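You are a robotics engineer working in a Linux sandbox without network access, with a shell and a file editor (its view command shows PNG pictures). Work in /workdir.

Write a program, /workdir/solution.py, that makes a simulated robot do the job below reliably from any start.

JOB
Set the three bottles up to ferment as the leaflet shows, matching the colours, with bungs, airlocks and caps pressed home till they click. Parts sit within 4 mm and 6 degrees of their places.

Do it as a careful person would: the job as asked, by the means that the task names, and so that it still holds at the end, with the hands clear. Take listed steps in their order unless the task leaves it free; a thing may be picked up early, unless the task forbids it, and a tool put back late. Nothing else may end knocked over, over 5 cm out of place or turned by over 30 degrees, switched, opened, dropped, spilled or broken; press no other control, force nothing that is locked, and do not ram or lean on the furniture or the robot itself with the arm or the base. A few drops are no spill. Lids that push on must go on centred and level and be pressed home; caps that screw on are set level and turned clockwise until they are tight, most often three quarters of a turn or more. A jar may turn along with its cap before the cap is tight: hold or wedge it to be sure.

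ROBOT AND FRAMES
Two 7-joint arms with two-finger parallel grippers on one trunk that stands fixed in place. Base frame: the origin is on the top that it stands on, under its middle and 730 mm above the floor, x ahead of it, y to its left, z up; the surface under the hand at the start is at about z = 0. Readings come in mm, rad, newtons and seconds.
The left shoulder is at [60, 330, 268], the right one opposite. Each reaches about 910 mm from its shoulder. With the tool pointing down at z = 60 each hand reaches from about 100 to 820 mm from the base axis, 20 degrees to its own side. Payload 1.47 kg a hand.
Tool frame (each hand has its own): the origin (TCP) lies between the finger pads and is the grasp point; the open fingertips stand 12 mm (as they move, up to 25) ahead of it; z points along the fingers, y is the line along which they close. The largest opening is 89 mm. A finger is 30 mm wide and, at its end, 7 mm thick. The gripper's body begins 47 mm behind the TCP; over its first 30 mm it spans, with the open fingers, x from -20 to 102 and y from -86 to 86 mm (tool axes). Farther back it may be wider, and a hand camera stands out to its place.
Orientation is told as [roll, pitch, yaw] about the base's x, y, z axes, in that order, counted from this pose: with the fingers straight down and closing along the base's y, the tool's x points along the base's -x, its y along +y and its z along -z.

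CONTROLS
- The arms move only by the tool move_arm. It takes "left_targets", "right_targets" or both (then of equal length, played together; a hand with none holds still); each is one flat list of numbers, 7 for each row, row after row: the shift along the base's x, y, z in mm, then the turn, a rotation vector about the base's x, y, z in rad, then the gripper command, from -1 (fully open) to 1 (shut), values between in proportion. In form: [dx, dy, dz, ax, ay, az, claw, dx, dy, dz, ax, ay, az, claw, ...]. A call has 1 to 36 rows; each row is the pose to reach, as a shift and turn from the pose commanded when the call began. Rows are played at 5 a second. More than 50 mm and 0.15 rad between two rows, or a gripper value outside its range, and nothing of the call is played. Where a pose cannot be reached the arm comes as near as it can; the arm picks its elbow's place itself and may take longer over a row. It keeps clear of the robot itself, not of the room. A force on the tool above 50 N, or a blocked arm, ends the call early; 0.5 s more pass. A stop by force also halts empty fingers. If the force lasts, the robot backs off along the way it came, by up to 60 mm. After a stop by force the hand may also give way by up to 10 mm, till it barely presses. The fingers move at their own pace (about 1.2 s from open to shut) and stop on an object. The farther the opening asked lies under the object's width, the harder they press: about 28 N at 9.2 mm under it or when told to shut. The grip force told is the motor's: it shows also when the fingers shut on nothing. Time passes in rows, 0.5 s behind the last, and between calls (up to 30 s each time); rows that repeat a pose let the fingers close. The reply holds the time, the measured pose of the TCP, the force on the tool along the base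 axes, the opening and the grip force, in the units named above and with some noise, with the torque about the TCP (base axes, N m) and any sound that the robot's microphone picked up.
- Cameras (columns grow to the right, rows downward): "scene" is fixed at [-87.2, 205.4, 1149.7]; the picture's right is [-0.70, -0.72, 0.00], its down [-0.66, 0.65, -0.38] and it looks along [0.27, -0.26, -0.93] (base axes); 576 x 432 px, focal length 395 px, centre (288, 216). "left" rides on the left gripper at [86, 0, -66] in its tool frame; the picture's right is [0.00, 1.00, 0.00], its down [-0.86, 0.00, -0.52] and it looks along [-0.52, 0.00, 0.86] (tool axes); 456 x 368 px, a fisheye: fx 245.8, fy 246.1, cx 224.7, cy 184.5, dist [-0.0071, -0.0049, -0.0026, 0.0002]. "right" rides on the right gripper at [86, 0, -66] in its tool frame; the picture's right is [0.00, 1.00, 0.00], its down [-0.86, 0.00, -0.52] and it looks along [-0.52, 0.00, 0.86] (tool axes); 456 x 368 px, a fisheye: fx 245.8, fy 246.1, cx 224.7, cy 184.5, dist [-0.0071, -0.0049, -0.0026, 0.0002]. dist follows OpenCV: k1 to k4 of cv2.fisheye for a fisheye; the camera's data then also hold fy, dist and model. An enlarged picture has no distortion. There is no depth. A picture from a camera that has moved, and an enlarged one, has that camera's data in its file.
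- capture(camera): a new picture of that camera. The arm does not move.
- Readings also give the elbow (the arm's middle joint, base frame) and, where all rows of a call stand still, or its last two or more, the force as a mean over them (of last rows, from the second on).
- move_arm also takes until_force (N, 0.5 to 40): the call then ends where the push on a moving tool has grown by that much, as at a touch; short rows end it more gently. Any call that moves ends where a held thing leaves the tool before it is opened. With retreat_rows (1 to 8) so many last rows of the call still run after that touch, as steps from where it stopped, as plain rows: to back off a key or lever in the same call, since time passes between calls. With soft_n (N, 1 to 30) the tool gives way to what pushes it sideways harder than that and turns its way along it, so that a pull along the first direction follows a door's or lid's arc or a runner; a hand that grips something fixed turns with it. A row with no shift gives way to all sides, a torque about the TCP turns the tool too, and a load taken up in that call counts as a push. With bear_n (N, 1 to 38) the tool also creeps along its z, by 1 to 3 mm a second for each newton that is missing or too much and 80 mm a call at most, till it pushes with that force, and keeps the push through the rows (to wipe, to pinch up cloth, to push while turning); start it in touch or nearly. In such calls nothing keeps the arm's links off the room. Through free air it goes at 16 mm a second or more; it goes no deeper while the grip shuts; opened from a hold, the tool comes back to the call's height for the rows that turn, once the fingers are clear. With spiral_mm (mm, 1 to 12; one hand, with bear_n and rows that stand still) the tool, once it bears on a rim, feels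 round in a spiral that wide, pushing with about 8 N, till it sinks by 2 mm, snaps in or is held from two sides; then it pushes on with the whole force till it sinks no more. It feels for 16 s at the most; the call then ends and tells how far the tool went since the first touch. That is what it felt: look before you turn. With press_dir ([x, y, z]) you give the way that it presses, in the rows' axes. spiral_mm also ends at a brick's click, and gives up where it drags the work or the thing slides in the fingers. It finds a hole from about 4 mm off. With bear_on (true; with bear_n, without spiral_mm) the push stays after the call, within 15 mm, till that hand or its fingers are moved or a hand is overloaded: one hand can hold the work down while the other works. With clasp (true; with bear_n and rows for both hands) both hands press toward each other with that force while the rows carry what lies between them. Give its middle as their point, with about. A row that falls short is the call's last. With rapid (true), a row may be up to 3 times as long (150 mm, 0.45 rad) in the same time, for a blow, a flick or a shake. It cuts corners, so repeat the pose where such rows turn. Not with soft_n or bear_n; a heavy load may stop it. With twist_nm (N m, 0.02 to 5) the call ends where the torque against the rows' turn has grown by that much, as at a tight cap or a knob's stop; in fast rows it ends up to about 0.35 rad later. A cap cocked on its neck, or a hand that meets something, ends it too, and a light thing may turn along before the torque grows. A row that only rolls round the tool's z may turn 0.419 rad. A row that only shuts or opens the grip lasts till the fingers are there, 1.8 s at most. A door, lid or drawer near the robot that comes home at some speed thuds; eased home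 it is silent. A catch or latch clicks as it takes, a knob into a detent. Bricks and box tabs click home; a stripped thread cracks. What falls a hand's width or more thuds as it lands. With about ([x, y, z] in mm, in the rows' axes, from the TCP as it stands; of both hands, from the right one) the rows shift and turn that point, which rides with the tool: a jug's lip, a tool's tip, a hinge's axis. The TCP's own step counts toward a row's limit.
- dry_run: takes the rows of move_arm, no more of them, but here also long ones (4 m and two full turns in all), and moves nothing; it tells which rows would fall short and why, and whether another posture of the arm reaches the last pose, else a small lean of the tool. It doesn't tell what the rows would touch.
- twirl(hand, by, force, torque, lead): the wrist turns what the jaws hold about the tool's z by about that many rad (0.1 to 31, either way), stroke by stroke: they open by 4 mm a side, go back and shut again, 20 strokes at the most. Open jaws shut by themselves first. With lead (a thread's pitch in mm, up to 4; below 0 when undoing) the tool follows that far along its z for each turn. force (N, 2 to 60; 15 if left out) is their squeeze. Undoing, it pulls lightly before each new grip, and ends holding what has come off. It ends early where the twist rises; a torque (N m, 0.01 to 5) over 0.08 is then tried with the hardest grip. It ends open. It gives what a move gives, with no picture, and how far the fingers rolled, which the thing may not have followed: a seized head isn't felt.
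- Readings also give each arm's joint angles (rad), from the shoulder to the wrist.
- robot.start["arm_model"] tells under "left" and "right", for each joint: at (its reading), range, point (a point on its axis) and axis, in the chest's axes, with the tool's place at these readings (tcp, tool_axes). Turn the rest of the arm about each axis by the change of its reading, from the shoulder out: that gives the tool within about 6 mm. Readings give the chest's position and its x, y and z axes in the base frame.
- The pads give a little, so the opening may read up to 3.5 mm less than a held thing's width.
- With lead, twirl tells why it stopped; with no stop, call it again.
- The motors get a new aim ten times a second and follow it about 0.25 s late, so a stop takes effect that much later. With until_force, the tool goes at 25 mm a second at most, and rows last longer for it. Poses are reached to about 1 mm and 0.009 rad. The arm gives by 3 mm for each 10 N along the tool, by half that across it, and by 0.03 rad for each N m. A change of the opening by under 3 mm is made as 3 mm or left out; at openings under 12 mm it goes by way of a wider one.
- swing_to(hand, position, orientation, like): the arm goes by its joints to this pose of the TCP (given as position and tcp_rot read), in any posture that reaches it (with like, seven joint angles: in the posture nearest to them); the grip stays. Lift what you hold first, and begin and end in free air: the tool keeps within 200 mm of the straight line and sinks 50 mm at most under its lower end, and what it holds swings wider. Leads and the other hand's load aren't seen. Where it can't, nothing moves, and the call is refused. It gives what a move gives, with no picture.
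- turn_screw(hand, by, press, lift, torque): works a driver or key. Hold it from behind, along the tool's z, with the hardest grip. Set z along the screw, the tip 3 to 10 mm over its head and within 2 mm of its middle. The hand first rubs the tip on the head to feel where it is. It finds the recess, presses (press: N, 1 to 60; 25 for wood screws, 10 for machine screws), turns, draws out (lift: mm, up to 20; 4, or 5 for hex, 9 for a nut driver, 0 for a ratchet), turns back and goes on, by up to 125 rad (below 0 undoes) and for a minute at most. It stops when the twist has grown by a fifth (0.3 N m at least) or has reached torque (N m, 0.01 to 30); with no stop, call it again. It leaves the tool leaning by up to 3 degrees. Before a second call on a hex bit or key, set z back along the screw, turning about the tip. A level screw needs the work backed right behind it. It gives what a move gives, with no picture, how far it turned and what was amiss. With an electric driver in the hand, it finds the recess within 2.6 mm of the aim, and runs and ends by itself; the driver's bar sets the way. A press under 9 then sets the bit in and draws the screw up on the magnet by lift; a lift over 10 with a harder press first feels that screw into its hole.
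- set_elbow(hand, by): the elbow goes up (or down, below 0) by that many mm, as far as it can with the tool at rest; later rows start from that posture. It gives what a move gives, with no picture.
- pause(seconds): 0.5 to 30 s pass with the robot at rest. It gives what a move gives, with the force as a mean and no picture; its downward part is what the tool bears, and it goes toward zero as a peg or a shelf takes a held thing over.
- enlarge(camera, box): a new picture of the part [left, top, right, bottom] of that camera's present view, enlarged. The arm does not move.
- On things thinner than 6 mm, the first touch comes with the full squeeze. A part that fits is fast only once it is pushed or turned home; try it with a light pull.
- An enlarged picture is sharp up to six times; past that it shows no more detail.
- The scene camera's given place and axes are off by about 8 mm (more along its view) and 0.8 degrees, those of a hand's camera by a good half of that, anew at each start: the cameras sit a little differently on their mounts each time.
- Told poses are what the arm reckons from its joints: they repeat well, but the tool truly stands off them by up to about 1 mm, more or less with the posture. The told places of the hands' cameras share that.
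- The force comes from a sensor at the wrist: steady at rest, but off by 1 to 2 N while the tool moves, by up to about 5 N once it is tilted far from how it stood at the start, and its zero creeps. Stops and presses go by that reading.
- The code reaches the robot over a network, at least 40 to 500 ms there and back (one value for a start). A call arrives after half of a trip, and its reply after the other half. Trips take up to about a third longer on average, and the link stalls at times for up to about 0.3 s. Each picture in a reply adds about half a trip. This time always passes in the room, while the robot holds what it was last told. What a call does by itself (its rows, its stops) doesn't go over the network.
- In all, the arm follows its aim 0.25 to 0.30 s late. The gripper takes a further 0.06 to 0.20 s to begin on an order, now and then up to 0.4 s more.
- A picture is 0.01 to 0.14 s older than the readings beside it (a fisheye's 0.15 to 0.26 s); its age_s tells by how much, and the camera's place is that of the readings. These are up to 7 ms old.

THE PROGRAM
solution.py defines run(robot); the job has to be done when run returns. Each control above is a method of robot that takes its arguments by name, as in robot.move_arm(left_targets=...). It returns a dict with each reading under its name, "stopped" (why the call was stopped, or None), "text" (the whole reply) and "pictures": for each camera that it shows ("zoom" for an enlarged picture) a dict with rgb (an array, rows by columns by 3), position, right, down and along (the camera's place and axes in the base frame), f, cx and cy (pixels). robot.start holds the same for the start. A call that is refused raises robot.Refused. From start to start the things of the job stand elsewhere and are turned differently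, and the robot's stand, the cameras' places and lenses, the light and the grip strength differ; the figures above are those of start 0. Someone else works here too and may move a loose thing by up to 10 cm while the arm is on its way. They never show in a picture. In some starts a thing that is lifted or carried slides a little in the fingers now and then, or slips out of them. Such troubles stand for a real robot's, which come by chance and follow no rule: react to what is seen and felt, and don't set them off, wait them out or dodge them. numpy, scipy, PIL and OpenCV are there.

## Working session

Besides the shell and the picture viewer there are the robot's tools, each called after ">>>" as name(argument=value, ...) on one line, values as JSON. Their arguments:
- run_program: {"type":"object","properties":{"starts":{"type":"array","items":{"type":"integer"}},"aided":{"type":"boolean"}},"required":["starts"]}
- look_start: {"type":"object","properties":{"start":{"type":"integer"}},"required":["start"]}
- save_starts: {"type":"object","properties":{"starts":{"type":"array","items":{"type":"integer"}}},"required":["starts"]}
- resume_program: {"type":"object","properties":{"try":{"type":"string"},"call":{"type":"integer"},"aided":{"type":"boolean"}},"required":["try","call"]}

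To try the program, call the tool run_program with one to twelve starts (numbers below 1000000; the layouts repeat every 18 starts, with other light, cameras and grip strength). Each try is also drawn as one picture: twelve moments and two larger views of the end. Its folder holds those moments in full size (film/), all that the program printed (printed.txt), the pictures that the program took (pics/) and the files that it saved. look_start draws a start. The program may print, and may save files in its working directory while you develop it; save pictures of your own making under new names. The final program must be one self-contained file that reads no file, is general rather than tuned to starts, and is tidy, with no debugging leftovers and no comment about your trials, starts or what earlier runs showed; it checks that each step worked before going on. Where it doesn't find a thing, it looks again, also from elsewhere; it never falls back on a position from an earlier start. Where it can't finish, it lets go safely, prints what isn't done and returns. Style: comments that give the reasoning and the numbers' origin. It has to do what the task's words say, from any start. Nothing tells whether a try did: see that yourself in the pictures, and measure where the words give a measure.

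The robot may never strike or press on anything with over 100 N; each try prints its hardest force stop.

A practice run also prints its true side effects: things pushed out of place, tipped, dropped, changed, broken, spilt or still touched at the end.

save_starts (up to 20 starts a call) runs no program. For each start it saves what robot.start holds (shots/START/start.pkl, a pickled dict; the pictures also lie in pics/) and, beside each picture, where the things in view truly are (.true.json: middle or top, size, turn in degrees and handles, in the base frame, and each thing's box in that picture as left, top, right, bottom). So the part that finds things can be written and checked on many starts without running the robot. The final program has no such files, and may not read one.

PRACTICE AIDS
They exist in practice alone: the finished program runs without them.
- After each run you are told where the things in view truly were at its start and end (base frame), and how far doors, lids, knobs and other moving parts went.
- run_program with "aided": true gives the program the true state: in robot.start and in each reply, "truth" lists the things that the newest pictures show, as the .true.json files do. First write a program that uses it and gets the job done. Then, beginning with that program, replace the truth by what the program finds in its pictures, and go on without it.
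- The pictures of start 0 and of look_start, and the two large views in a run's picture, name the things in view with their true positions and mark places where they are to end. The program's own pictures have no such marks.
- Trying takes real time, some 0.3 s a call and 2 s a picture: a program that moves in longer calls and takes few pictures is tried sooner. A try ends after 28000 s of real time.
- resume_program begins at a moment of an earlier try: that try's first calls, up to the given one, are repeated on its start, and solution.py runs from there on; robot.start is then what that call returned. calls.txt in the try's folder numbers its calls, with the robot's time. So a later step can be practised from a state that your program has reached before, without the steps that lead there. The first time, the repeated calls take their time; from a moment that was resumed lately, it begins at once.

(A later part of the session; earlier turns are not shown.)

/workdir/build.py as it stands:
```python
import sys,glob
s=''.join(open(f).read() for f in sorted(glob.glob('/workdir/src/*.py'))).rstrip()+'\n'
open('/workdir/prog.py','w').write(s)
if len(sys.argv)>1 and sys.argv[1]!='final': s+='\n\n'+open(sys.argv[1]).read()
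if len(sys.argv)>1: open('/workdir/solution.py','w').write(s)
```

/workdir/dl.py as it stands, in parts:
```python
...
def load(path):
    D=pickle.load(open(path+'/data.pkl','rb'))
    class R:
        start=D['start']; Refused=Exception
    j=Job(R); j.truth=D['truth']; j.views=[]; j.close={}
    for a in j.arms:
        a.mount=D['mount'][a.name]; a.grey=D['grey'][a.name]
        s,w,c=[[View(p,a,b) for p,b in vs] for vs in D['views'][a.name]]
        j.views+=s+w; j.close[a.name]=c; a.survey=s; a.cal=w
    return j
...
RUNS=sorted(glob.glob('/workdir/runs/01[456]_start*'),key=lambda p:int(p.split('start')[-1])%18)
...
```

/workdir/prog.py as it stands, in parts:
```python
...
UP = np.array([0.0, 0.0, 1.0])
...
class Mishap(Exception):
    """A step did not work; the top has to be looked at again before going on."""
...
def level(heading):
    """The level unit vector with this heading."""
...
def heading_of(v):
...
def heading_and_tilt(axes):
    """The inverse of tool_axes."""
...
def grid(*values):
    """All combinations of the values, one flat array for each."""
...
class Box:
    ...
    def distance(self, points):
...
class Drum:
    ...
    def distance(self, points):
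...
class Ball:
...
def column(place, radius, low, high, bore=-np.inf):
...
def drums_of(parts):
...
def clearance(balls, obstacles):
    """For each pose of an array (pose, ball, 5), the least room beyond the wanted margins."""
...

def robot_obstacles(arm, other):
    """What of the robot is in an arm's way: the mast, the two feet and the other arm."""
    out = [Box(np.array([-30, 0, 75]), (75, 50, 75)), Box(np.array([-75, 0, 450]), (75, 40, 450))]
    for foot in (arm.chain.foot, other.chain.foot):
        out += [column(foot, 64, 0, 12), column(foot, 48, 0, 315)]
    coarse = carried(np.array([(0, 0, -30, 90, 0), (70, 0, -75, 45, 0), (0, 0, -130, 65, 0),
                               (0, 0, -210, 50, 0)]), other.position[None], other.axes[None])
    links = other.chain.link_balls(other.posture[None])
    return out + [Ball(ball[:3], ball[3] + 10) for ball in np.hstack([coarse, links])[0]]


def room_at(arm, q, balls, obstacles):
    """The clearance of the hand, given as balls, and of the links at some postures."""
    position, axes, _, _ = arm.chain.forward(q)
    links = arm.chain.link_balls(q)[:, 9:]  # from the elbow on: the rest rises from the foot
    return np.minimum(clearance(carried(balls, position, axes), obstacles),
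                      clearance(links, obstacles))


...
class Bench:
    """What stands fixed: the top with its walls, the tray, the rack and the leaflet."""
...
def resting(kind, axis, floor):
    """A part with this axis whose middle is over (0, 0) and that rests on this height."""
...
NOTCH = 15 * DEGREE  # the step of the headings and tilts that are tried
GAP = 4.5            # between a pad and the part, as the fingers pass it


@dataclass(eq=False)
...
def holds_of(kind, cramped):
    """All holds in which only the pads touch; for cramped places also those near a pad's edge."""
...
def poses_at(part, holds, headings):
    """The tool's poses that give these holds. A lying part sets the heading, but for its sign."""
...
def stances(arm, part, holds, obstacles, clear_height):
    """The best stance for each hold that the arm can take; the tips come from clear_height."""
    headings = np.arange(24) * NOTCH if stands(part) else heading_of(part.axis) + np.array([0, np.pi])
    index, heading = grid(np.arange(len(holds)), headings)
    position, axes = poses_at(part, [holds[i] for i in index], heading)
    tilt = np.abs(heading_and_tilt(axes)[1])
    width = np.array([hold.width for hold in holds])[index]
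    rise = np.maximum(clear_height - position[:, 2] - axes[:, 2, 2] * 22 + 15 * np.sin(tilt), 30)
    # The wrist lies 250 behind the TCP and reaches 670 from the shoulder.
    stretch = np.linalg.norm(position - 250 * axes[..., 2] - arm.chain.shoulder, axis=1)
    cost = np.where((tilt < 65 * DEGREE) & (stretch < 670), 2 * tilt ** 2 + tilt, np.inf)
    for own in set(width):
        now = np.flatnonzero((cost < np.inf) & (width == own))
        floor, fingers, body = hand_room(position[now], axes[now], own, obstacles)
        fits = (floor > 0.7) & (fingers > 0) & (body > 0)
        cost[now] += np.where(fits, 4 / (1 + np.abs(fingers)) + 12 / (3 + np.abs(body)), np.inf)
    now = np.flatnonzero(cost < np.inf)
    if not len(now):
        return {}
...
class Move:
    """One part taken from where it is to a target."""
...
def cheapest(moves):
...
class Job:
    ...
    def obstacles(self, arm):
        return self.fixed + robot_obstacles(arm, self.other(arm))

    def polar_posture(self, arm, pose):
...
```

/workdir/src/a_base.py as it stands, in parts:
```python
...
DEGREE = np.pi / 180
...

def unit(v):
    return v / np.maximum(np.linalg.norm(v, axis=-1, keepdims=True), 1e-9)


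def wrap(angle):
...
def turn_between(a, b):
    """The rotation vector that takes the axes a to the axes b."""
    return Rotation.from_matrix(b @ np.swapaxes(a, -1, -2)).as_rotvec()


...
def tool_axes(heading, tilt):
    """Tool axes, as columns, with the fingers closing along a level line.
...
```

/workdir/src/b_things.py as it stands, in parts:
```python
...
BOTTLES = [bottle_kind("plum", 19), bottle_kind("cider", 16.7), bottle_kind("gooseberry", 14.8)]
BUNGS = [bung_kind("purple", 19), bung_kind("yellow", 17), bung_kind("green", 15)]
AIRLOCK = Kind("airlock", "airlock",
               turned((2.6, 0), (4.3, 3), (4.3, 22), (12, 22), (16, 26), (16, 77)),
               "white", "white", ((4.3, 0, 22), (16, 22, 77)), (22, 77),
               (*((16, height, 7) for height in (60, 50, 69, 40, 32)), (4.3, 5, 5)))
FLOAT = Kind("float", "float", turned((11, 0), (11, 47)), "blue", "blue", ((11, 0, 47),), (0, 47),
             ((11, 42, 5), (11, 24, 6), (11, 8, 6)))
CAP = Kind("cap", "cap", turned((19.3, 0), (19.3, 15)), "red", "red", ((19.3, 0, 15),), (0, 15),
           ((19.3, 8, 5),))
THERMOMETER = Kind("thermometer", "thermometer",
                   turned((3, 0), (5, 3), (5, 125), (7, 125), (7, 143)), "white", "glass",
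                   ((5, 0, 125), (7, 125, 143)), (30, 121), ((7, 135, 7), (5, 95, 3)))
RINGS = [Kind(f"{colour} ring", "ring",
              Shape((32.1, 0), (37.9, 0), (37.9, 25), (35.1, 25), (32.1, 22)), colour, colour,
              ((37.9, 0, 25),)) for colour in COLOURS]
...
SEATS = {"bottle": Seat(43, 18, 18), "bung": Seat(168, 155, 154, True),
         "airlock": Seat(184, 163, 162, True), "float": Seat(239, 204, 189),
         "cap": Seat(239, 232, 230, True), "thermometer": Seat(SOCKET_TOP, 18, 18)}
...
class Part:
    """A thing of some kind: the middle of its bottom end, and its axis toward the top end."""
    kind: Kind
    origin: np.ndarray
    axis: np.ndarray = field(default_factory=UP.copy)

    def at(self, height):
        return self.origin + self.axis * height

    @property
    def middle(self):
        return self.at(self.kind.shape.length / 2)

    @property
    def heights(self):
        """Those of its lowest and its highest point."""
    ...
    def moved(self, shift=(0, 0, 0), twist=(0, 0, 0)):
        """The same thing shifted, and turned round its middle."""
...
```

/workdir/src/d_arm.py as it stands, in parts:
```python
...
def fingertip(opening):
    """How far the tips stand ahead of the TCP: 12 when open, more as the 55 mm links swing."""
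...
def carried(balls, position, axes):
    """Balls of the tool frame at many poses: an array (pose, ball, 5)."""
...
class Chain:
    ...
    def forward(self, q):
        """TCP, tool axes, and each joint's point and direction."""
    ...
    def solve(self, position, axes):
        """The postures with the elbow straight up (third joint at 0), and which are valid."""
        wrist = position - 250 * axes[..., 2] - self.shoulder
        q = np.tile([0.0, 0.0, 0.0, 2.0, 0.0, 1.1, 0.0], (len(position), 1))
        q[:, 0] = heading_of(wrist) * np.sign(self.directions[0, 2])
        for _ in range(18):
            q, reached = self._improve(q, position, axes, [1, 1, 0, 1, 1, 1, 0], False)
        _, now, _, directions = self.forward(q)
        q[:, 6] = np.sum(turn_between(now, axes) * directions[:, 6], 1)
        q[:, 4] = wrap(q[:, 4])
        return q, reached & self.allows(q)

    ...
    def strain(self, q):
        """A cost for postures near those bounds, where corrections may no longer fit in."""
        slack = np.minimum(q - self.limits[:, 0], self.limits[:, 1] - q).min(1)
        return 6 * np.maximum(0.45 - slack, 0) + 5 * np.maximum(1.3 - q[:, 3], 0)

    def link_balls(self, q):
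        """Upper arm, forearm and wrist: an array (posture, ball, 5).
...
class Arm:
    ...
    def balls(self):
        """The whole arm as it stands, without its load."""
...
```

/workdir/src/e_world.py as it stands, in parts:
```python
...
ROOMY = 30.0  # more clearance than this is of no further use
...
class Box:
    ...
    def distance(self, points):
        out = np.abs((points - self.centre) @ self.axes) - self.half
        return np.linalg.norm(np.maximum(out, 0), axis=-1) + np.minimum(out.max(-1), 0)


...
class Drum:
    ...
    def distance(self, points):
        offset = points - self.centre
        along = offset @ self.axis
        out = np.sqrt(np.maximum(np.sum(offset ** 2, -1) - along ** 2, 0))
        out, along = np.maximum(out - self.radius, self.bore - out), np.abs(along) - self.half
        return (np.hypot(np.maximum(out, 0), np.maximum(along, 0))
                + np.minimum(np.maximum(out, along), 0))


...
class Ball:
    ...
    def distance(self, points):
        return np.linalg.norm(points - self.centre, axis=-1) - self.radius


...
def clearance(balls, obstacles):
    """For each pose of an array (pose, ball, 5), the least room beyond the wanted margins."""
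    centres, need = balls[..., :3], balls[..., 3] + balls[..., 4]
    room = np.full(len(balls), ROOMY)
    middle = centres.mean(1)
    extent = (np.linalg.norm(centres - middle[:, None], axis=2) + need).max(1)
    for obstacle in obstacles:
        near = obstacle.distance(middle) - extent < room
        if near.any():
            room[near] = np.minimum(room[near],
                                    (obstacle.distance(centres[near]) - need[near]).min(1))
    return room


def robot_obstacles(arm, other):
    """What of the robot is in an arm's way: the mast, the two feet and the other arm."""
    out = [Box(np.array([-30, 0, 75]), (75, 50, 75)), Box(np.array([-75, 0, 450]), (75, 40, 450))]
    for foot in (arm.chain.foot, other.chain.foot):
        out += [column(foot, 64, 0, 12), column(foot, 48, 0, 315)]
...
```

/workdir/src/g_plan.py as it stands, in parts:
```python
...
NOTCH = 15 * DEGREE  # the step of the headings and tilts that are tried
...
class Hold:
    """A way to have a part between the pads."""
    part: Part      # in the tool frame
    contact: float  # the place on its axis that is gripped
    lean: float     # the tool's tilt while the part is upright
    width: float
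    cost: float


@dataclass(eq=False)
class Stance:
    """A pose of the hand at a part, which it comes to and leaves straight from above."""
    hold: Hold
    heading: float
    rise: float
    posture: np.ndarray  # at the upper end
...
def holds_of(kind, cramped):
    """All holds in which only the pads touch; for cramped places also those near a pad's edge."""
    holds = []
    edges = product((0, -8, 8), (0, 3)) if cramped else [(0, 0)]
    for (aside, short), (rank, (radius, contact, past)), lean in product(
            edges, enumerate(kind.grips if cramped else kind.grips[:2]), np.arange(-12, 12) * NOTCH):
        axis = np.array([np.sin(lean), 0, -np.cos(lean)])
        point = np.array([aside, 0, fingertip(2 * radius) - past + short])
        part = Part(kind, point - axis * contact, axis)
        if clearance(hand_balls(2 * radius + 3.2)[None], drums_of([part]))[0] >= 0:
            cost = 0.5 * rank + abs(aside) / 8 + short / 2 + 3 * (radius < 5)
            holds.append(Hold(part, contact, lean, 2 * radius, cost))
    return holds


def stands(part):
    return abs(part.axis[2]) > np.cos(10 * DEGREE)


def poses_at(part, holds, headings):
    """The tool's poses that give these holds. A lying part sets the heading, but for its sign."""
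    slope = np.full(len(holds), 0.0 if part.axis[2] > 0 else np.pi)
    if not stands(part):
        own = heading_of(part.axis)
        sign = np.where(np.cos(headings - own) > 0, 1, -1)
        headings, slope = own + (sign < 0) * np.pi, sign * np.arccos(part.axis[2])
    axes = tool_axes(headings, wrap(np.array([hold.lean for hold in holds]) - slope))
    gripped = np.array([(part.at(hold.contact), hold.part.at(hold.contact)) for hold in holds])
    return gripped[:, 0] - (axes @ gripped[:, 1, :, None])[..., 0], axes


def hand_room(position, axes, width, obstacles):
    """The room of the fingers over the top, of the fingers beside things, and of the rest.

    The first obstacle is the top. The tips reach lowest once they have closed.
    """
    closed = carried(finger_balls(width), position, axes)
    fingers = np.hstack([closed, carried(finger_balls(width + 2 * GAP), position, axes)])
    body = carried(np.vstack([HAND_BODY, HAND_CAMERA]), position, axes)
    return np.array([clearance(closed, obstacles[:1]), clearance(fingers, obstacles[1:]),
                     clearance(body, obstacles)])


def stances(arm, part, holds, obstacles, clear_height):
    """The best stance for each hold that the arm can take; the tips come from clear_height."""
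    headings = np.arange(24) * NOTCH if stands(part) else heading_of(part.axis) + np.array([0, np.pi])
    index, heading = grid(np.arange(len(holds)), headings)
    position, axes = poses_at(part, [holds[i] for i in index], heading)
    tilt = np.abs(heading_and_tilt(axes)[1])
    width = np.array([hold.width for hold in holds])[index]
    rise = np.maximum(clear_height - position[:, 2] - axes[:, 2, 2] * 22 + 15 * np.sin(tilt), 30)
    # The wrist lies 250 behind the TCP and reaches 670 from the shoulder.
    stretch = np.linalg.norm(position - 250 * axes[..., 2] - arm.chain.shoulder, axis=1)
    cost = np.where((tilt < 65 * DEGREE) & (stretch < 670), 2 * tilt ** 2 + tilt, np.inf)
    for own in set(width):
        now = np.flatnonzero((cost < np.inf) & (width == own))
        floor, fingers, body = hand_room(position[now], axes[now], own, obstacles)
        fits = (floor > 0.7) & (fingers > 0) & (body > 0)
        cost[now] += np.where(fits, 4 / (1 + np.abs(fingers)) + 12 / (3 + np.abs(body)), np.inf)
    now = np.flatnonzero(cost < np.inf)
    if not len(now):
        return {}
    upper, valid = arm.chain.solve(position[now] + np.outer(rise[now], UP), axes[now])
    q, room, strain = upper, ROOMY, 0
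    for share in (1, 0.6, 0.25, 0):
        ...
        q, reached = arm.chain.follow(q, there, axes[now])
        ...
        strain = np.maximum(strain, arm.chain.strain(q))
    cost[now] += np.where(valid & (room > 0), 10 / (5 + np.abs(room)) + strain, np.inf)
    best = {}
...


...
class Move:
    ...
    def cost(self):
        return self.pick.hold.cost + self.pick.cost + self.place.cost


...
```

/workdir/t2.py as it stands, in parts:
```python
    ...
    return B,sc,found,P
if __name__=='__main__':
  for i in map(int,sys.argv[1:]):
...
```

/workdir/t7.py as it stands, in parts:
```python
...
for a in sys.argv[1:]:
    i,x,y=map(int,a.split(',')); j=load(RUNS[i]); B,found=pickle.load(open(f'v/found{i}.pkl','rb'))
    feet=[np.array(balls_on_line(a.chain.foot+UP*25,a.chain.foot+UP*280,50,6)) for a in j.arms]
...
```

```bash
cd /workdir && python3 - <<'E'
s=open('src/g_plan.py').read()
s=s.replace("250 behind the TCP and reaches 670","258 behind the TCP and reaches 645").replace("position - 250 * axes","position - 258 * axes").replace("stretch < 670","stretch < 645")
s+='''class Scene:
    """What is where, and which move is to be made next."""

    def __init__(self, arms, bench):
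        self.arms, self.bench = arms, bench
        self.loose = []
        self.stacks = [[], [], [], []]  # in the three rings, and in the socket
        self.steps = [list(zip(kinds, range(3))) for kinds in
                      (BOTTLES, BUNGS, [AIRLOCK] * 3, [FLOAT] * 3, [CAP] * 3)] + [[(THERMOMETER, 3)]]
        self.memo = {}

    def undone(self):
        """The steps that are left, each as its kinds and their stacks."""
        left = [[(kind, i) for kind, i in step if all(p.kind is not kind for p in self.stacks[i])]
                for step in self.steps]
        return [step for step in left if step]

    def seat_of(self, i):
        """The thing that takes the next part of a stack."""
        below = [part for part in self.stacks[i] if part.kind is not FLOAT]
        return below[-1] if below else [*self.bench.rings, self.bench.socket][i]

    def target(self, kind, i, height=None):
        height = SEATS[kind.family].release if height is None else height
        return Part(kind, np.append(self.seat_of(i).origin[:2], height))

    def parts(self):
        return self.loose + sum(self.stacks, [])

    def parts_before(self, kind):
        """The stacks as they will be when a kind's last part is due."""
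        parts = []
        for step in self.steps:
            parts += [self.target(k, i, SEATS[k.family].home) for k, i in step]
            if step[0][0].family == kind.family:
                return parts[:-len(step)] if len(step) == 1 else parts
        return parts

    def obstacles(self, arm, parts, other_posture=None):
        other = next(a for a in self.arms if a is not arm)
        posture = other.parked if other_posture is None else other_posture
        return self.bench.obstacles() + drums_of(parts) + robot_obstacles(arm, other, posture)

    def stances(self, arm, part, cramped, parts, clear_height):
        key = (arm.name, part.kind, *part.origin, *part.axis, cramped, tuple(parts), clear_height)
        if key not in self.memo:
            self.memo[key] = stances(arm, part, holds_of(part.kind, cramped),
                                     self.obstacles(arm, parts), clear_height)
        return self.memo[key]

    def hover_height(self, part):
        """Where the tips wait till the place has been looked at: over any thing set there."""
        tallest = max(other.heights[1] for other in [part, *self.loose]
                      if other is part or other.kind is not THERMOMETER)
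        return round(max(tallest + 25, part.heights[1] + 48, 100))

    def picks(self, arm, part, cramped, parts):
        return self.stances(arm, part, cramped, parts, self.hover_height(part))

    def move(self, part, target, parts, entry=0.0):
        """The best way to take a part to a target among these parts, or None."""
        parts = [other for other in parts if other is not part]
        clear_height = round(max(entry, target.heights[0] + 20) + 40 + target.kind.shape.length)
        for cramped in (False, True):
            moves = []
            for arm in self.arms:
                picks = self.picks(arm, part, cramped, parts)
                places = picks and self.stances(arm, target, cramped, parts, clear_height)
                moves += [Move(arm, part, target, picks[hold], places[hold])
                          for hold in picks if hold in places]
            best = cheapest(moves)
            if best and best.cost < EASY:
                break
        return best

    def move_home(self, part, i, parts):
        return self.move(part, self.target(part.kind, i), parts, SEATS[part.kind.family].entry)

    def free_spots(self, part, near):
        """Places on the bare top with room for the hand, those near a point first."""
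        x, y = grid(np.arange(170, 620, 25), np.arange(-520, 620, 25))
        spots = np.column_stack([x, y, np.full(len(x), 25.0)])
        others = [other for other in self.loose if other is not part]
        room = np.min([o.distance(spots) for o in self.obstacles(self.arms[0], others)[1:]], 0)
        room = np.minimum(room, np.minimum(self.bench.tray.distance(spots) - 15,
                                           -self.bench.top.distance(spots) - 40))
        cost = np.linalg.norm(spots - near, axis=1) - 6 * np.minimum(room, 95)
        chosen = []
        for i in np.argsort(cost):
            if room[i] > 55 and all(np.linalg.norm(spots[i] - spot) > 70 for spot in chosen):
                chosen.append(spots[i])
        return [spot * [1, 1, 0] for spot in chosen[:10]]

    def rests(self, part, i):
        """Poses on free spots from which a part might go to its stack more easily."""
        seat = self.seat_of(i).origin
        foot = min((arm.chain.foot for arm in self.arms), key=lambda f: np.linalg.norm(f - seat))
        for spot in self.free_spots(part, (part.middle + seat) / 2):
            if part.kind not in (AIRLOCK, THERMOMETER):
                yield resting(part.kind, UP, 0).moved(spot)
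            if part.axis[2] < 0.9 or part.kind in (AIRLOCK, THERMOMETER):
                for twist in (0, 0.9, -0.9):  # the lower end points away from the arm
                    yield resting(part.kind, level(heading_of(foot - spot) + twist), 0).moved(spot)

    def move_aside(self, part, i):
        """A move to a free spot from which the part can be put on its stack, or None."""
        present = [other for other in self.parts() if other is not part]
        if not any(self.picks(arm, part, True, present) for arm in self.arms):
            return None
        later = self.parts_before(part.kind)
        later = [other for other in later if other.kind is not part.kind
                 or np.linalg.norm((other.origin - self.seat_of(i).origin)[:2]) > 30]
        found = []
        for rest in self.rests(part, i):
            if first := self.move(part, rest, present):
                if second := self.move_home(rest, i, later + [p for p in self.loose if p is not part]):
                    found.append((first.cost + second.cost, first))
                    if second.cost < EASY or len(found) > 3:
                        break
        return min(found, key=lambda f: f[0])[1] if found else None

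    def stack_for(self, part):
        """The nearest stack that lacks such a part."""
        wanting = [i for step in self.undone() for kind, i in step if kind is part.kind]
        return min(wanting, key=lambda i: np.linalg.norm(self.seat_of(i).origin - part.origin))

    def in_the_way(self, part):
        """Whether a part lies on the tray, or the stacks would shut it in."""
        due = self.undone()[0][0][0].family
        if part.kind.family == due:
            return False
        if clearance(part.balls(3)[None], [replace(self.bench.tray, half=(36, 175, 100))])[0] < 0:
            return True
        later = self.parts_before(part.kind)
        return not any(self.picks(arm, part, cramped, later)
                       for cramped in (False, True) for arm in self.arms)

    def next_move(self):
        """The next move, and the stack that it leads to, which is None for a move aside."""
        step = self.undone()[0]
        for part in self.loose:
            if not part.vetted and self.in_the_way(part):
                if move := self.move_aside(part, self.stack_for(part)):
                    return move, None
            part.vetted = True
        ready = [part for part in self.loose if any(part.kind is kind for kind, _ in step)]
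        moves = {(part, i): self.move_home(part, i, self.parts())
                 for part in ready for kind, i in step if kind is part.kind}
        if not moves:
            raise Mishap(f"no {step[0][0].name} is to be seen")
        # Share the parts out so that the fewest need a detour, and begin with the easiest.
        sharings = [[(part, i) for part, (_, i) in zip(order, step) if (part, i) in moves]
                    for order in permutations(ready + [None] * (len(step) - len(ready)), len(step))]

        def cost(pair):
            return moves[pair].cost if moves[pair] else 100
        pairs = sorted(min(sharings, key=lambda s: sum(cost(p) - 200 for p in s)), key=cost)
        if cost(pairs[0]) < FAIR:
            return moves[pairs[0]], pairs[0][1]
        for part, i in pairs:
            if not part.detours and (move := self.move_aside(part, i)):
                return move, None
        if moves[pairs[0]]:
            return moves[pairs[0]], pairs[0][1]
        part, i = pairs[0]
        for other in sorted(self.loose, key=lambda p: np.linalg.norm(p.middle - part.middle))[:4]:
            if other.detours < 3 and np.linalg.norm(other.middle - part.middle) < 170:
                if move := self.move_aside(other, i if other is part else self.stack_for(other)):
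                    return move, None
        raise Mishap(f"no way was found to fetch the {part.kind.name}")


'''
s=s.replace("GAP = 4.5            # between a pad and the part, as the fingers pass it\n","GAP = 4.5            # between a pad and the part, as the fingers pass it\nEASY, FAIR = 9, 14   # costs of a move: one beyond FAIR is worth a detour\n")
open('src/g_plan.py','w').write(s)
s=open('src/b_things.py').read()
s=s.replace("    axis: np.ndarray = field(default_factory=UP.copy)\n","    axis: np.ndarray = field(default_factory=UP.copy)\n    vetted: bool = False  # it is known not to be in the way of the steps before its own\n    detours: int = 0      # how often it has been moved aside\n")
open('src/b_things.py','w').write(s)
s=open('src/e_world.py').read()
a=s.index('def robot_obstacles'); b=s.index('def room_at')
s=s[:a]+'''def robot_obstacles(arm, other, posture):
    """What of the robot is in an arm's way: mast, feet, and the other arm in this posture."""
    out = [Box(np.array([-30, 0, 75]), (75, 50, 75)), Box(np.array([-75, 0, 450]), (75, 40, 450))]
    for foot in (arm.chain.foot, other.chain.foot):
        out += [column(foot, 64, 0, 12), column(foot, 48, 0, 315)]
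    hand = carried(np.array([(0, 0, -30, 90, 0), (70, 0, -75, 45, 0), (0, 0, -130, 65, 0),
                             (0, 0, -210, 50, 0)]), *other.chain.forward(posture[None])[:2])
    links = other.chain.link_balls(posture[None])
    return out + [Ball(ball[:3], ball[3] + 10) for ball in np.hstack([hand, links])[0]]


'''+s[b:]
open('src/e_world.py','w').write(s)
s=open('src/d_arm.py').read()
s=s.replace("5 * np.maximum(1.3 - q[:, 3], 0)","6 * np.maximum(1.2 - q[:, 3], 0)")
open('src/d_arm.py','w').write(s)
E
python3 build.py; cat > t8.py <<'E'
# offline planning test on found parts
from dl import *
import prog
def setup(i):
    D=pickle.load(open(RUNS[i]+'/data.pkl','rb'))
    class R: start=D['start']; Refused=Exception
    j=Job(R); B0,found=pickle.load(open(f'v/found{i}.pkl','rb'))
    K={k.name:k for k in BOTTLES+BUNGS+RINGS+[AIRLOCK,FLOAT,CAP,THERMOMETER]}
    B=Bench([Part(K[r.kind.name],r.origin) for r in B0.rings],B0.feet); B.leaflet,B.rack,B.pegs=B0.leaflet,B0.rack,B0.pegs
    S=Scene(j.arms,B); S.loose=[Part(K[p.kind.name],p.origin,p.axis) for p,s in found if s>.3]
    if i==7: S.loose.append(Part(CAP,np.array([206,-354,0.])))
    j.left.parked=j.polar_posture(j.left,(280,60,450,0,0)); j.right.parked=j.polar_posture(j.right,(250,35,480,0,0))
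    return j,S
def say(m,i):
    t=[np.degrees(heading_and_tilt(poses_at(p,[s.hold],np.array([s.heading]))[1][0])[1]) for p,s in ((m.part,m.pick),(m.target,m.place))]
    return f"{m.part.kind.name[:3]}{m.arm.name[0].upper()}>{'%d'%i if i is not None else '(%d,%d)'%tuple(m.target.middle[:2])}:{m.cost:.0f}"+(f"/{t[0]:.0f},{t[1]:.0f}" if max(np.abs(t))>3 else '')+(f"h{m.pick.hold.contact}" if m.pick.hold.cost else '')
def simulate(j,S):
    out=[]
    while S.undone() and len(out)<30:
        try: m,i=S.next_move()
        except Mishap as e: out.append('FAIL '+str(e)+str([p.middle.round() for p in S.loose if p.kind is S.undone()[0][0][0]])); break
        out.append(say(m,i)); S.loose.remove(m.part); S.memo.clear()
        if i is None: S.loose.append(replace(m.target,detours=m.part.detours+1,vetted=True))
        else: S.stacks[i].append(S.target(m.part.kind,i,SEATS[m.part.kind.family].home))
    return out
if __name__=='__main__':
  for i in map(int,sys.argv[1:]):
    t=time.time(); j,S=setup(i); out=simulate(j,S); print(i,'%.0fs'%(time.time()-t),*out,flush=True)
E
sed -i 's/return self.fixed + robot_obstacles(arm, self.other(arm))/return self.fixed + robot_obstacles(arm, self.other(arm), self.other(arm).posture)/' src/h_job.py; python3 build.py; timeout 550 python3 t8.py 0 1
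```

```text
0 75s airL>(170,-45):4h69 airL>(570,5):2 pluL>0:2 cidL>1:2 gooR>2:2 yelR>1:2 greL>2:2 purR>0:4/15,15 airL>0:6/30,-60 airL>1:6/-30,60 airR>2:7/44,-45 floL>1:4 floR>2:5/-15,-15h42 floL>0:6/-15,-15h42 capL>0:3 capL>1:6/-30,-30h8 capL>2:9/45,45h8 theR>3:3/-15,-15
1 74s cidL>1:2 gooL>2:2 pluL>0:2 yelL>1:2 greL>2:2 purL>0:5/-15,-15 airL>2:6/29,-60 airR>1:7/-28,60 airL>0:9/31,-60h69 floR>1:4 floL>0:4 floR>2:6/-15,-15h42 capR>2:3 capL>0:4 capL>1:6/-15,-15h8 theR>3:3/-15,-15
```

```bash
cd /workdir && export OMP_NUM_THREADS=1 OPENBLAS_NUM_THREADS=1 && python3 -m cProfile -s tottime t8.py 0 | head -22
```

```text
0 73s airL>(170,-45):4h69 airL>(570,5):2 pluL>0:2 cidL>1:2 gooR>2:2 yelR>1:2 greL>2:2 purR>0:4/15,15 airL>0:6/30,-60 airL>1:6/-30,60 airR>2:7/44,-45 floL>1:4 floR>2:5/-15,-15h42 floL>0:6/-15,-15h42 capL>0:3 capL>1:6/-30,-30h8 capL>2:9/45,45h8 theR>3:3/-15,-15
         9078125 function calls (9055192 primitive calls) in 73.193 seconds

   Ordered by: internal time

   ncalls  tottime  percall  cumtime  percall filename:lineno(function)
   657494   22.437    0.000   22.437    0.000 {method 'reduce' of 'numpy.ufunc' objects}
   150457   19.503    0.000   32.521    0.000 prog.py:780(distance)
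     4698    8.689    0.002   54.278    0.012 prog.py:812(clearance)
    11471    3.777    0.000    5.428    0.000 prog.py:592(forward)
     5315    2.800    0.001    2.841    0.001 _linalg.py:1689(svd)
    32686    1.567    0.000    6.210    0.000 prog.py:766(distance)
  1342348    1.558    0.000    1.558    0.000 prog.py:225(at)
     2198    1.471    0.001    1.598    0.001 prog.py:570(carried)
     9650    1.321    0.000   12.200    0.001 prog.py:604(_improve)
   149775    1.307    0.000    5.384    0.000 _linalg.py:2623(norm)
    80306    1.099    0.000    1.099    0.000 prog.py:39(turn)
     9650    0.887    0.000    0.971    0.000 _linalg.py:382(solve)
     5315    0.850    0.000    4.197    0.001 prog.py:44(turn_between)
    92232    0.561    0.000    2.043    0.000 prog.py:794(distance)
    25178    0.403    0.000    0.428    0.000 shape_base.py:380(stack)
      311    0.368    0.001    2.189    0.007 prog.py:1196(poses_at)
```

```bash
cd /workdir && export OMP_NUM_THREADS=1 OPENBLAS_NUM_THREADS=1 && python3 - <<'E'
s=open('src/a_base.py').read()
s=s.replace('''def unit(v):
    return v / np.maximum(np.linalg.norm(v, axis=-1, keepdims=True), 1e-9)''','''def length(v):
    return np.sqrt(np.einsum("...i,...i", v, v))


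def unit(v):
    return v / np.maximum(length(v), 1e-9)[..., None]''')
s=s.replace('''    return Rotation.from_matrix(b @ np.swapaxes(a, -1, -2)).as_rotvec()''','''    return Rotation.from_matrix(b @ np.swapaxes(a, -1, -2)).as_rotvec()''')
open('src/a_base.py','w').write(s)
s=open('src/e_world.py').read()
s=s.replace("return np.linalg.norm(np.maximum(out, 0), axis=-1) + np.minimum(out.max(-1), 0)","deepest = np.maximum(np.maximum(out[..., 0], out[..., 1]), out[..., 2])\n        return length(np.maximum(out, 0)) + np.minimum(deepest, 0)")
s=s.replace("np.sum(offset ** 2, -1) - along ** 2","length(offset) ** 2 - along ** 2")
s=s.replace("""        return (np.hypot(np.maximum(out, 0), np.maximum(along, 0))
                + np.minimum(np.maximum(out, along), 0))""","""        return np.where((out > 0) & (along > 0), np.sqrt(out ** 2 + along ** 2), np.maximum(out, along))""")
s=s.replace("return np.linalg.norm(points - self.centre, axis=-1) - self.radius","return length(points - self.centre) - self.radius")
a=s.index('    centres, need = balls'); b=s.index('def robot_obstacles')
s=s[:a]+'''    room = np.full(len(balls), ROOMY)
    for first in range(0, balls.shape[1], 26):  # neighbours are ruled out together
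        bunch = balls[:, first:first + 26]
        centres, need = bunch[..., :3], bunch[..., 3] + bunch[..., 4]
        middle = centres.mean(1)
        extent = (length(centres - middle[:, None]) + need).max(1)
        for obstacle in obstacles:
            near = (obstacle.distance(middle) - extent < room) & (room > -ROOMY)
            if near.any():
                room[near] = np.minimum(room[near],
                                        (obstacle.distance(centres[near]) - need[near]).min(1))
    return room


'''+s[b:]
s=s.replace(" & (room > -ROOMY)","").replace("near = (obstacle.distance(middle) - extent < room)","near = obstacle.distance(middle) - extent < room")
open('src/e_world.py','w').write(s)
s=open('src/g_plan.py').read()
s=s.replace('''    for own in set(width):
        now = np.flatnonzero((cost < np.inf) & (width == own))
''','''    near = [obstacles[0]] + [o for o in obstacles[1:] if o.distance(part.middle) < 420]
    for own in set(width):
        now = np.flatnonzero((cost < np.inf) & (width == own))
''').replace("hand_room(position[now], axes[now], own, obstacles)","hand_room(position[now], axes[now], own, near)")
s=s.replace('''    now = np.flatnonzero(cost < np.inf)
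    if not len(now):
        return {}
''','''    now = np.flatnonzero(cost < np.inf)
    if not len(now):
        return {}
''')
s=s.replace('''    index, heading = grid(np.arange(len(holds)), headings)
''','''    if stands(part):
        holds = [hold for hold in holds if np.cos(hold.lean) * part.axis[2] > 0.4]
    index, heading = grid(np.arange(len(holds)), headings)
''')
open('src/g_plan.py','w').write(s)
E
python3 build.py; python3 -m cProfile -s tottime t8.py 0 | head -16
```

```text
0 43s airL>(170,-45):4h69 airL>(570,5):2 pluL>0:2 cidL>1:2 gooR>2:2 yelR>1:2 greL>2:2 purR>0:4/15,15 airL>0:6/30,-60 airL>1:6/-30,60 airR>2:7/44,-45 floL>1:4 floR>2:5/-15,-15h42 floL>0:6/-15,-15h42 capL>0:3 capL>1:6/-30,-30h8 capL>2:9/45,45h8 theR>3:3/-15,-15
         14593319 function calls (14570382 primitive calls) in 43.400 seconds

   Ordered by: internal time

   ncalls  tottime  percall  cumtime  percall filename:lineno(function)
   428457    8.619    0.000   12.048    0.000 prog.py:785(distance)
     4698    4.981    0.001   25.420    0.005 prog.py:816(clearance)
   738190    3.788    0.000    3.788    0.000 {built-in method numpy._core._multiarray_umath.c_einsum}
    11471    3.782    0.000    5.462    0.000 prog.py:596(forward)
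   800964    3.620    0.000    3.620    0.000 {method 'reduce' of 'numpy.ufunc' objects}
     5315    2.800    0.001    2.842    0.001 _linalg.py:1689(svd)
   738190    1.712    0.000    5.955    0.000 prog.py:31(length)
    88887    1.619    0.000    2.320    0.000 prog.py:770(distance)
     2198    1.484    0.001    1.633    0.001 prog.py:574(carried)
     9650    1.346    0.000   12.301    0.001 prog.py:608(_improve)
```

```bash
cd /workdir && export OMP_NUM_THREADS=1 OPENBLAS_NUM_THREADS=1 && python3 - <<'E'
s=open('src/g_plan.py').read()
s=s.replace("2 * tilt ** 2 + tilt, np.inf)","2 * tilt ** 2 + 2 * tilt, np.inf)")
s=s.replace("EASY, FAIR = 9, 14  ","EASY, FAIR = 11, 15 ")
s=s.replace('''        return self.pick.hold.cost + self.pick.cost + self.place.cost''','''        """A seat is found best with an upright hand; an airlock that lay needs half a right angle."""
        hold, usual = self.pick.hold, 45 * DEGREE if self.part.kind is AIRLOCK else 15 * DEGREE
        slant = max(0, abs(hold.lean) - usual) / NOTCH * (self.target.origin[2] > 17)
        return hold.cost + self.pick.cost + self.place.cost + 3 * slant''')
open('src/g_plan.py','w').write(s)
E
python3 build.py; (python3 t8.py 0 1 2 3 4 5 6 7 8  > v/o1.txt 2>&1 & python3 t8.py 9 10 11 12 13 14 15 16 17 > v/o2.txt 2>&1; wait); cat v/o1.txt v/o2.txt
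```

```text
Still running in the background as job /tmp/bash_jobs.1000/cfad8777ca5a (pid 3353).
```

```bash
cd /workdir && cat v/o1.txt v/o2.txt
```

```text
0 54s airL>(170,-45):4h69 airL>(395,230):2 pluL>0:2 cidL>1:2 gooR>2:2 yelR>1:2 greL>2:2 purR>0:4/15,15 airL>1:9/45,-45 airR>2:9/44,-45 airL>0:11/-30,60 floL>1:4 floR>2:6/-15,-15h42 floL>0:7/-15,-15h42 capL>0:3 capL>1:10/-30,-30h8 capL>(170,-195):10/45,45h8 capL>2:5/15,15h8 theR>3:3/-15,-15
1 38s cidL>1:2 gooL>2:2 pluL>0:2 yelL>1:2 greL>2:2 purL>0:6/-15,-15 airR>1:8/43,-45 airL>0:11/29,-60 airR>2:13/46,-45h69 floR>2:4 floL>0:4 floR>1:6/-15,-15h42 capR>2:3 capL>0:4 capL>1:6/-15,-15h8 theR>3:3/-15,-15
2 47s airL>(220,-20):7h5 pluL>0:2 gooL>2:2 cidL>1:4/-15,-15 purR>0:2 yelR>1:3 greR>2:4/-15,-15 airL>1:10/30,-60 airL>2:11/30,-60 airR>(570,80):10/30,30h50 airL>0:7/45,-45 floL>2:3 floL>1:4 floR>0:4 capL>2:3 capR>1:4 capR>0:7/-15,-15h8 theR>3:3/-15,-15
3 53s pluL>0:2 cidL>1:3 gooL>2:4 greL>2:3 yelR>1:4/-15,-15 purL>0:5/15,15 airR>0:7/44,-45 airR>1:10/47,-45h60 airL>2:13/32,-60h50 floL>1:3 floR>2:5 floR>0:12/30,30h42 capL>1:3 capL>2:3 capL>0:11/30,30h8 theL>3:3/-15,-15
4 62s cidL>1:2 gooL>2:2 pluL>0:4/-15,-15 greR>2:2 yelR>1:4/-15,-15 purR>0:10/30,30 airL>1:9/49,-45h60 airL>2:11/29,-60h50 capR>(470,-45):2 theR>(345,-520):10/-60,30h95 theR>(345,-520):3h95 theR>(345,-520):3h95 FAIL no way was found to fetch the airlock[array([ 429., -395.,   16.])]
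5 45s pluL>0:2 cidR>1:2 gooL>2:3 yelL>1:2 greL>2:2 purL>0:3 airR>1:9/40,-45 airR>2:11/32,-60 airR>(220,-70):9/24,30h50 airR>0:9/45,-45 floL>0:3 floR>1:4 floR>2:4 capR>2:3 capL>0:4 capR>1:6/-15,-15h8 theR>3:3/-15,-15
6 75s pluL>0:2 cidL>1:2 gooL>2:2 purL>0:2 yelL>1:3 greR>2:10/30,30 airR>0:9/40,-45 airR>1:14/33,-60h50 airR>(320,-345):4/-12,-15 airL>2:7/45,-45 floL>0:3 floR>1:3 floR>2:3 capL>0:3 capR>1:3 capL>2:3 theR>3:3/-15,-15
7 85s airL>(220,5):8/60,-30 pluL>0:2 gooL>2:2 cidR>1:2 yelL>1:2 greL>2:3 purR>0:5/15,15 airR>1:8/45,-45 airL>2:12/32,-60h50 airR>(220,-120):9/-32,-30h50 airL>0:11/30,-60 floR>2:3 floR>0:7/-15,-15h42 floL>1:11/-30,-30h42 capR>1:3 capL>0:4 capL>2:11/30,30h8 theR>3:3/-15,-15
8 73s airR>(295,-420):9h5 gooL>2:2 pluL>0:4 cidL>1:4/-15,-15 yelL>1:2 purL>0:2 greL>2:4/-15,-15 airL>2:8/45,-45 airR>1:14/-29,60h50 airR>(195,-120):5 airL>0:9/45,-45 floL>1:4 floL>0:5 floR>2:6/-15,-15h42 capL>1:3 capR>2:3 capR>0:7/-15,-15h8 theR>3:3/-15,-15
9 58s airL>(545,305):2 pluL>0:2 cidL>1:3 gooL>2:3 yelL>1:3 purL>0:3 greR>2:10/30,30 airL>1:8/45,-45 airR>0:13/-31,60h50 airL>(170,-120):6h32 airR>2:11/-30,60 floL>0:3 floL>1:3 floR>2:7/-15,-15h42 capL>0:3 capR>2:3 capL>1:11/30,30h8 theL>3:3/-15,-15
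10 69s pluL>0:2 gooL>2:2 cidL>1:3 greL>2:2 purL>0:4 yelR>1:10/30,30 airR>2:9/44,-45 airR>(220,105):2 airL>1:10/45,-45 airL>(570,230):4h32 airL>0:10/60,-30h60 floR>2:3 floL>0:3 floR>1:6/15,15h42 capL>2:3 capL>0:6/-15,-15h8 capL>1:7/15,15h8 theL>3:3/-15,-15
11 43s pluL>0:2 cidL>1:4/-15,-15 gooL>2:5/-15,-15 yelR>1:2 greR>2:3 purR>0:4/-15,-15 airR>1:11/-30,60 airL>0:11/32,-60 airL>(220,-120):4/4,0h50 airL>2:10/45,-45h40 floL>1:3 floL>2:3 floL>0:4 capL>0:3 capL>1:3 capL>2:3 theR>3:3/-15,-15
12 89s pluL>0:2 cidL>1:2 gooL>2:3 purL>0:2 greR>2:3 yelR>1:4/-15,-15 airR>2:10/46,-45h50 airL>1:12/31,-60h60 airL>(570,255):5/-15,-15h50 airL>0:9/45,-45h69 floL>2:4 floR>1:6/15,15h42 floL>0:6/-15,-15h42 capR>2:3 capL>0:4 capL>1:5/-15,-15h8 theL>3:3/-15,-15
13 64s pluL>0:2 cidL>1:2 gooL>2:2 purL>0:3 yelR>1:4/15,15 greR>2:10/-30,-30 airR>1:10/44,-45h60 airL>2:14/31,-60h50 airR>(220,-95):4/-16,-15 airL>0:9/45,-45 floR>1:3 floR>2:4 floL>0:4 capR>1:3 capL>0:4 capR>2:4 theR>3:3/-15,-15
14 78s pluL>0:2 gooL>2:2 cidL>1:4/-15,-15 greR>2:2 purL>0:3 yelL>1:3 airR>1:10/43,-45 airL>(220,-20):2/-8,0 airR>2:8/45,-45 airR>(220,-170):6/-13,-15 airL>0:9/45,-45h50 floL>2:3 floR>1:5 floR>0:6/-15,-15h42 capR>0:3 capR>2:3 capL>1:11/30,30h8 theR>3:3/-15,-15
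15 63s airL>(495,255):11/-15,-15h5 cidR>1:2 gooL>2:2 pluL>0:3 greL>2:2 yelL>1:3 purL>0:5/-15,-15 airL>1:7/45,-45 airR>0:8/45,-45 airR>2:15/33,-60h50 floL>1:3 floL>0:3 floL>2:8/-15,-15h42 capR>0:3 capL>2:3 capL>1:5/15,15h8 theR>3:3/-15,-15
16 92s pluL>0:2 gooL>2:4/-15,-15 cidL>1:4/-15,-15 yelL>1:2 purR>0:2 greL>2:3 airR>2:11/45,-30h40 airL>1:13/-33,60h60 airL>(220,80):3/10,15 airR>0:11/30,-60 floL>1:3 floL>2:3 floR>0:5h42 capL>1:3 capR>0:3 capL>2:5/15,15h8 theR>3:3/-15,-15
17 134s pluL>0:2 gooL>2:2 cidL>1:4/-15,-15 yelL>1:2 greR>2:2 purL>0:2 airL>(570,105):2 airL>2:8/45,-45 airL>(195,-195):7/26,30h32 airR>1:9/45,-45 airL>(570,105):2 airL>0:8/45,-45 floR>1:3 floR>2:3 floL>0:6/-15,-15h42 capL>0:3 capR>1:3 capL>2:12/30,30h8 theR>3:3/-15,-15
```

```bash
cd /workdir
python3 - <<'E'
s=open('src/g_plan.py').read()
s=s.replace('''    width: float
    cost: float


@dataclass(eq=False)
class Stance''','''    width: float
    cost: float

    @property
    def endwise(self):
        return abs(self.part.axis[1]) > 0.5


@dataclass(eq=False)
class Stance''')
s=s.replace('''            holds.append(Hold(part, contact, lean, 2 * radius, cost))
    return holds
''','''            holds.append(Hold(part, contact, lean, 2 * radius, cost))
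    if cramped and kind is AIRLOCK:  # one that lies along something can be taken by its ends
        size = kind.shape.length
        for sign, tilt in product((-1, 1), np.arange(-2, 3) * NOTCH):
            part = Part(kind, np.array([0, -sign * size / 2, fingertip(size) - 7]), np.array([0, sign, 0.0]))
            holds.append(Hold(part, size / 2, tilt, size, 5))
    return holds
''')
s=s.replace('''    lean: float     # the tool's tilt while the part is upright''','''    lean: float     # the tool's tilt while the part is upright, or at any time if held endwise''')
a=s.index('def poses_at'); b=s.index('def hand_room')
s=s[:a]+'''def poses_at(part, holds, headings):
    """The tool's poses that give these holds. A lying part sets the heading, but for its sign."""
    lean, sideways = np.array([(hold.lean, hold.part.axis[1]) for hold in holds]).T
    slope = 0.0 if part.axis[2] > 0 else np.pi
    if not stands(part):
        own = heading_of(part.axis)
        sign = np.where(np.cos(headings - own) > 0, 1, -1)
        headings = own + np.where(sideways, sideways * np.pi / 2, (sign < 0) * np.pi)
        slope = np.where(sideways, 0, sign * np.arccos(part.axis[2]))
    axes = tool_axes(headings, wrap(lean - slope))
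    contact = np.array([hold.contact for hold in holds])[:, None]
    gripped = np.array([hold.part.at(hold.contact) for hold in holds])
    return part.at(contact) - (axes @ gripped[..., None])[..., 0], axes


'''+s[b:]
s=s.replace('''    if stands(part):
        holds = [hold for hold in holds if np.cos(hold.lean) * part.axis[2] > 0.4]
''','''    if stands(part):
        holds = [hold for hold in holds if -hold.part.axis[2] * part.axis[2] > 0.4]
    elif abs(part.axis[2]) > 0.15:
        holds = [hold for hold in holds if not hold.endwise]
    if not holds:
        return {}
''')
s=s.replace('''    cost[now] += np.where(valid & (room > 0), 10 / (5 + np.abs(room)) + strain, np.inf)''','''    strain = strain + 0.1 * np.abs(upper - arm.posture).max(1)  # between equals, the nearest
    cost[now] += np.where(valid & (room > 0), 10 / (5 + np.abs(room)) + strain, np.inf)''')
s=s.replace('''        for other in sorted(self.loose, key=lambda p: np.linalg.norm(p.middle - part.middle))[:4]:
            if other.detours < 3 and np.linalg.norm(other.middle - part.middle) < 170:
                if move := self.move_aside(other, i if other is part else self.stack_for(other)):
                    return move, None
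''','''        if move := self.move_aside(part, i):
            return move, None
        # Else its neighbours have to go, if the part can be had without them.
        neighbours = sorted((p for p in self.loose if p is not part and p.kind is not THERMOMETER),
                            key=lambda p: length(p.middle - part.middle))
        for gone in ([0], [1], [2], [0, 1], [0, 1, 2]):
            gone = [neighbours[k] for k in gone if k < len(neighbours)]
            left = [p for p in self.parts() if p is not part and p not in gone]
            if any(self.picks(arm, part, True, left) for arm in self.arms):
                for other in gone:
                    if move := self.move_aside(other, self.stack_for(other)):
                        return move, None
''')
s=s.replace('''        if not any(self.picks(arm, part, True, present) for arm in self.arms):
            return None''','''        if part.detours >= 3 or not any(self.picks(arm, part, True, present) for arm in self.arms):
            return None''')
open('src/g_plan.py','w').write(s)
E
python3 build.py; export OMP_NUM_THREADS=1; python3 t8.py 4 & python3 t8.py 2 ; wait
```

```text
4 43s gooL>2:2 cidL>1:2 pluL>0:4/-15,-15 greR>2:3 yelL>1:4/-15,-15 purR>0:11/30,30 airL>1:9/49,-45h60 airL>0:12/29,-60h50 FAIL no way was found to fetch the airlock[array([ 429., -395.,   16.])]
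2 66s airR>(170,29):8h38.5 pluL>0:2 gooL>2:2 cidL>1:5/-15,-15 purL>0:3 yelR>1:4 greR>2:4/-15,-15 airL>2:11/30,-60 airL>0:11/-30,60 airL>(220,-20):5h32 airL>1:11/30,-60 floL>1:4 floL>0:4 floR>2:5 capL>0:3 capR>1:5 capR>2:7/-15,-15h8 theR>3:3/-15,-15
```

```bash
cd /workdir && python3 t7.py 4,429,-395 && python3 - <<'E'
from t8 import *
j,S=setup(4); p=[p for p in S.loose if abs(p.middle[0]-429)<9 and p.kind is AIRLOCK][0]; print(p.origin,p.axis)
others=[o for o in S.loose if o is not p]; ob=S.obstacles(j.right,others)
print([ (type(o).__name__,o.centre.round(),round(o.distance(p.middle))) for o in ob if o.distance(p.middle)<120])
H=[h for h in holds_of(AIRLOCK,True) if h.endwise]
pos,ax=poses_at(p,H,np.zeros(len(H))); print(hand_room(pos,ax,77,ob).T, [np.degrees(h.lean) for h in H])
B=S.bench; print(B.leaflet[1])
E
```

```text
[ 430.93 -433.88   16.78] [-0.04  1.   -0.01]Traceback (most recent call last):
  File "<stdin>", line 4, in <module>
TypeError: type numpy.ndarray doesn't define __round__ method
```

View /workdir/v/a.png

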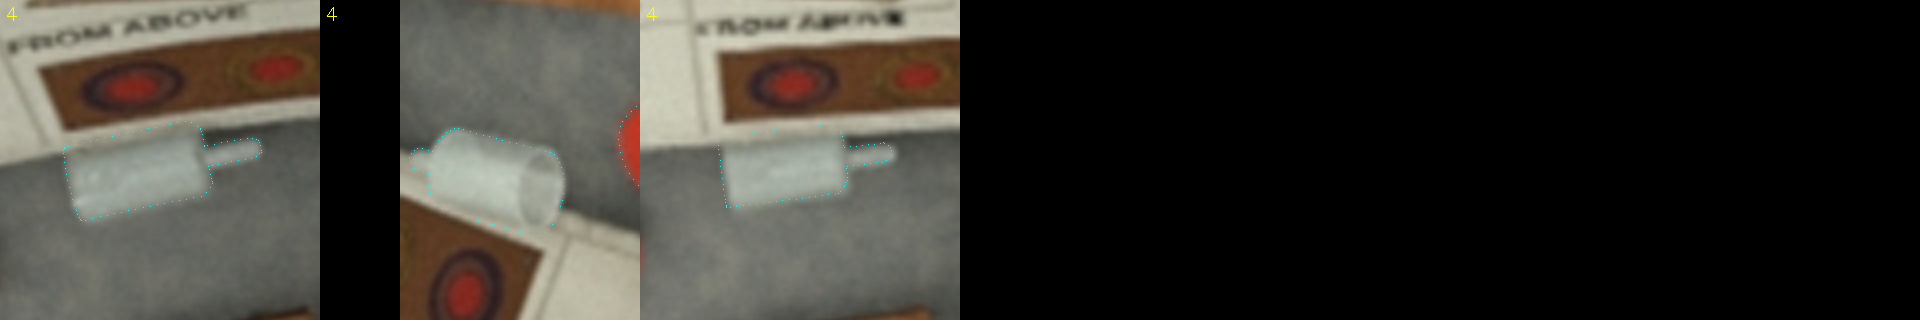

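```bash
cd /workdir && python3 - <<'E'
from t8 import *
j,S=setup(4); p=[p for p in S.loose if abs(p.middle[0]-429)<9 and p.kind is AIRLOCK][0]; print(p.origin,p.axis)
others=[o for o in S.loose if o is not p]; ob=S.obstacles(j.right,others)
print([ (type(o).__name__,o.centre.round(),round(float(o.distance(p.middle)))) for o in ob if o.distance(p.middle)<120])
H=[h for h in holds_of(AIRLOCK,True) if h.endwise]
pos,ax=poses_at(p,H,np.zeros(len(H))); print(hand_room(pos,ax,77,ob).T, [np.degrees(h.lean) for h in H])
B=S.bench; print(B.leaflet[1])
E
```

```text
[ 430.93 -433.88   16.78] [-0.04  1.   -0.01]
[('Box', array([  -0.,   -0., -500.]), 16), ('Box', array([ 518., -366.,  133.]), 14), ('Box', array([ 537., -366.,    4.]), 13), ('Box', array([ 582., -366.,  100.]), 103), ('Box', array([ 315., -339.,    6.]), 74), ('Drum', array([ 321., -429.,   19.]), 99), ('Drum', array([ 317., -369.,   19.]), 101), ('Drum', array([ 396., -294.,    8.]), 88), ('Drum', array([ 322., -428.,   74.]), 107)]
[[  3.15  -4.77 -50.95]
 [  5.57  -4.19 -29.2 ]
 [  8.43  -3.88 -19.17]
 [  5.57  -2.78 -17.69]
 [  3.15  -0.95 -20.57]
 [  3.15  -0.95 -20.57]
 [  5.57  -2.78   2.76]
 [  8.43  -3.88   5.86]
 [  5.57  -4.19 -22.  ]
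 [  3.15  -4.77 -50.95]] [np.float64(-29.999999999999996), np.float64(-14.999999999999998), np.float64(0.0), np.float64(14.999999999999998), np.float64(29.999999999999996), np.float64(-29.999999999999996), np.float64(-14.999999999999998), np.float64(0.0), np.float64(14.999999999999998), np.float64(29.999999999999996)]
Box(centre=array([ 537., -366.,    4.]), half=(98, 212, 4), axes=array([[1., 0., 0.],
       [0., 1., 0.],
       [0., 0., 1.]]))
```

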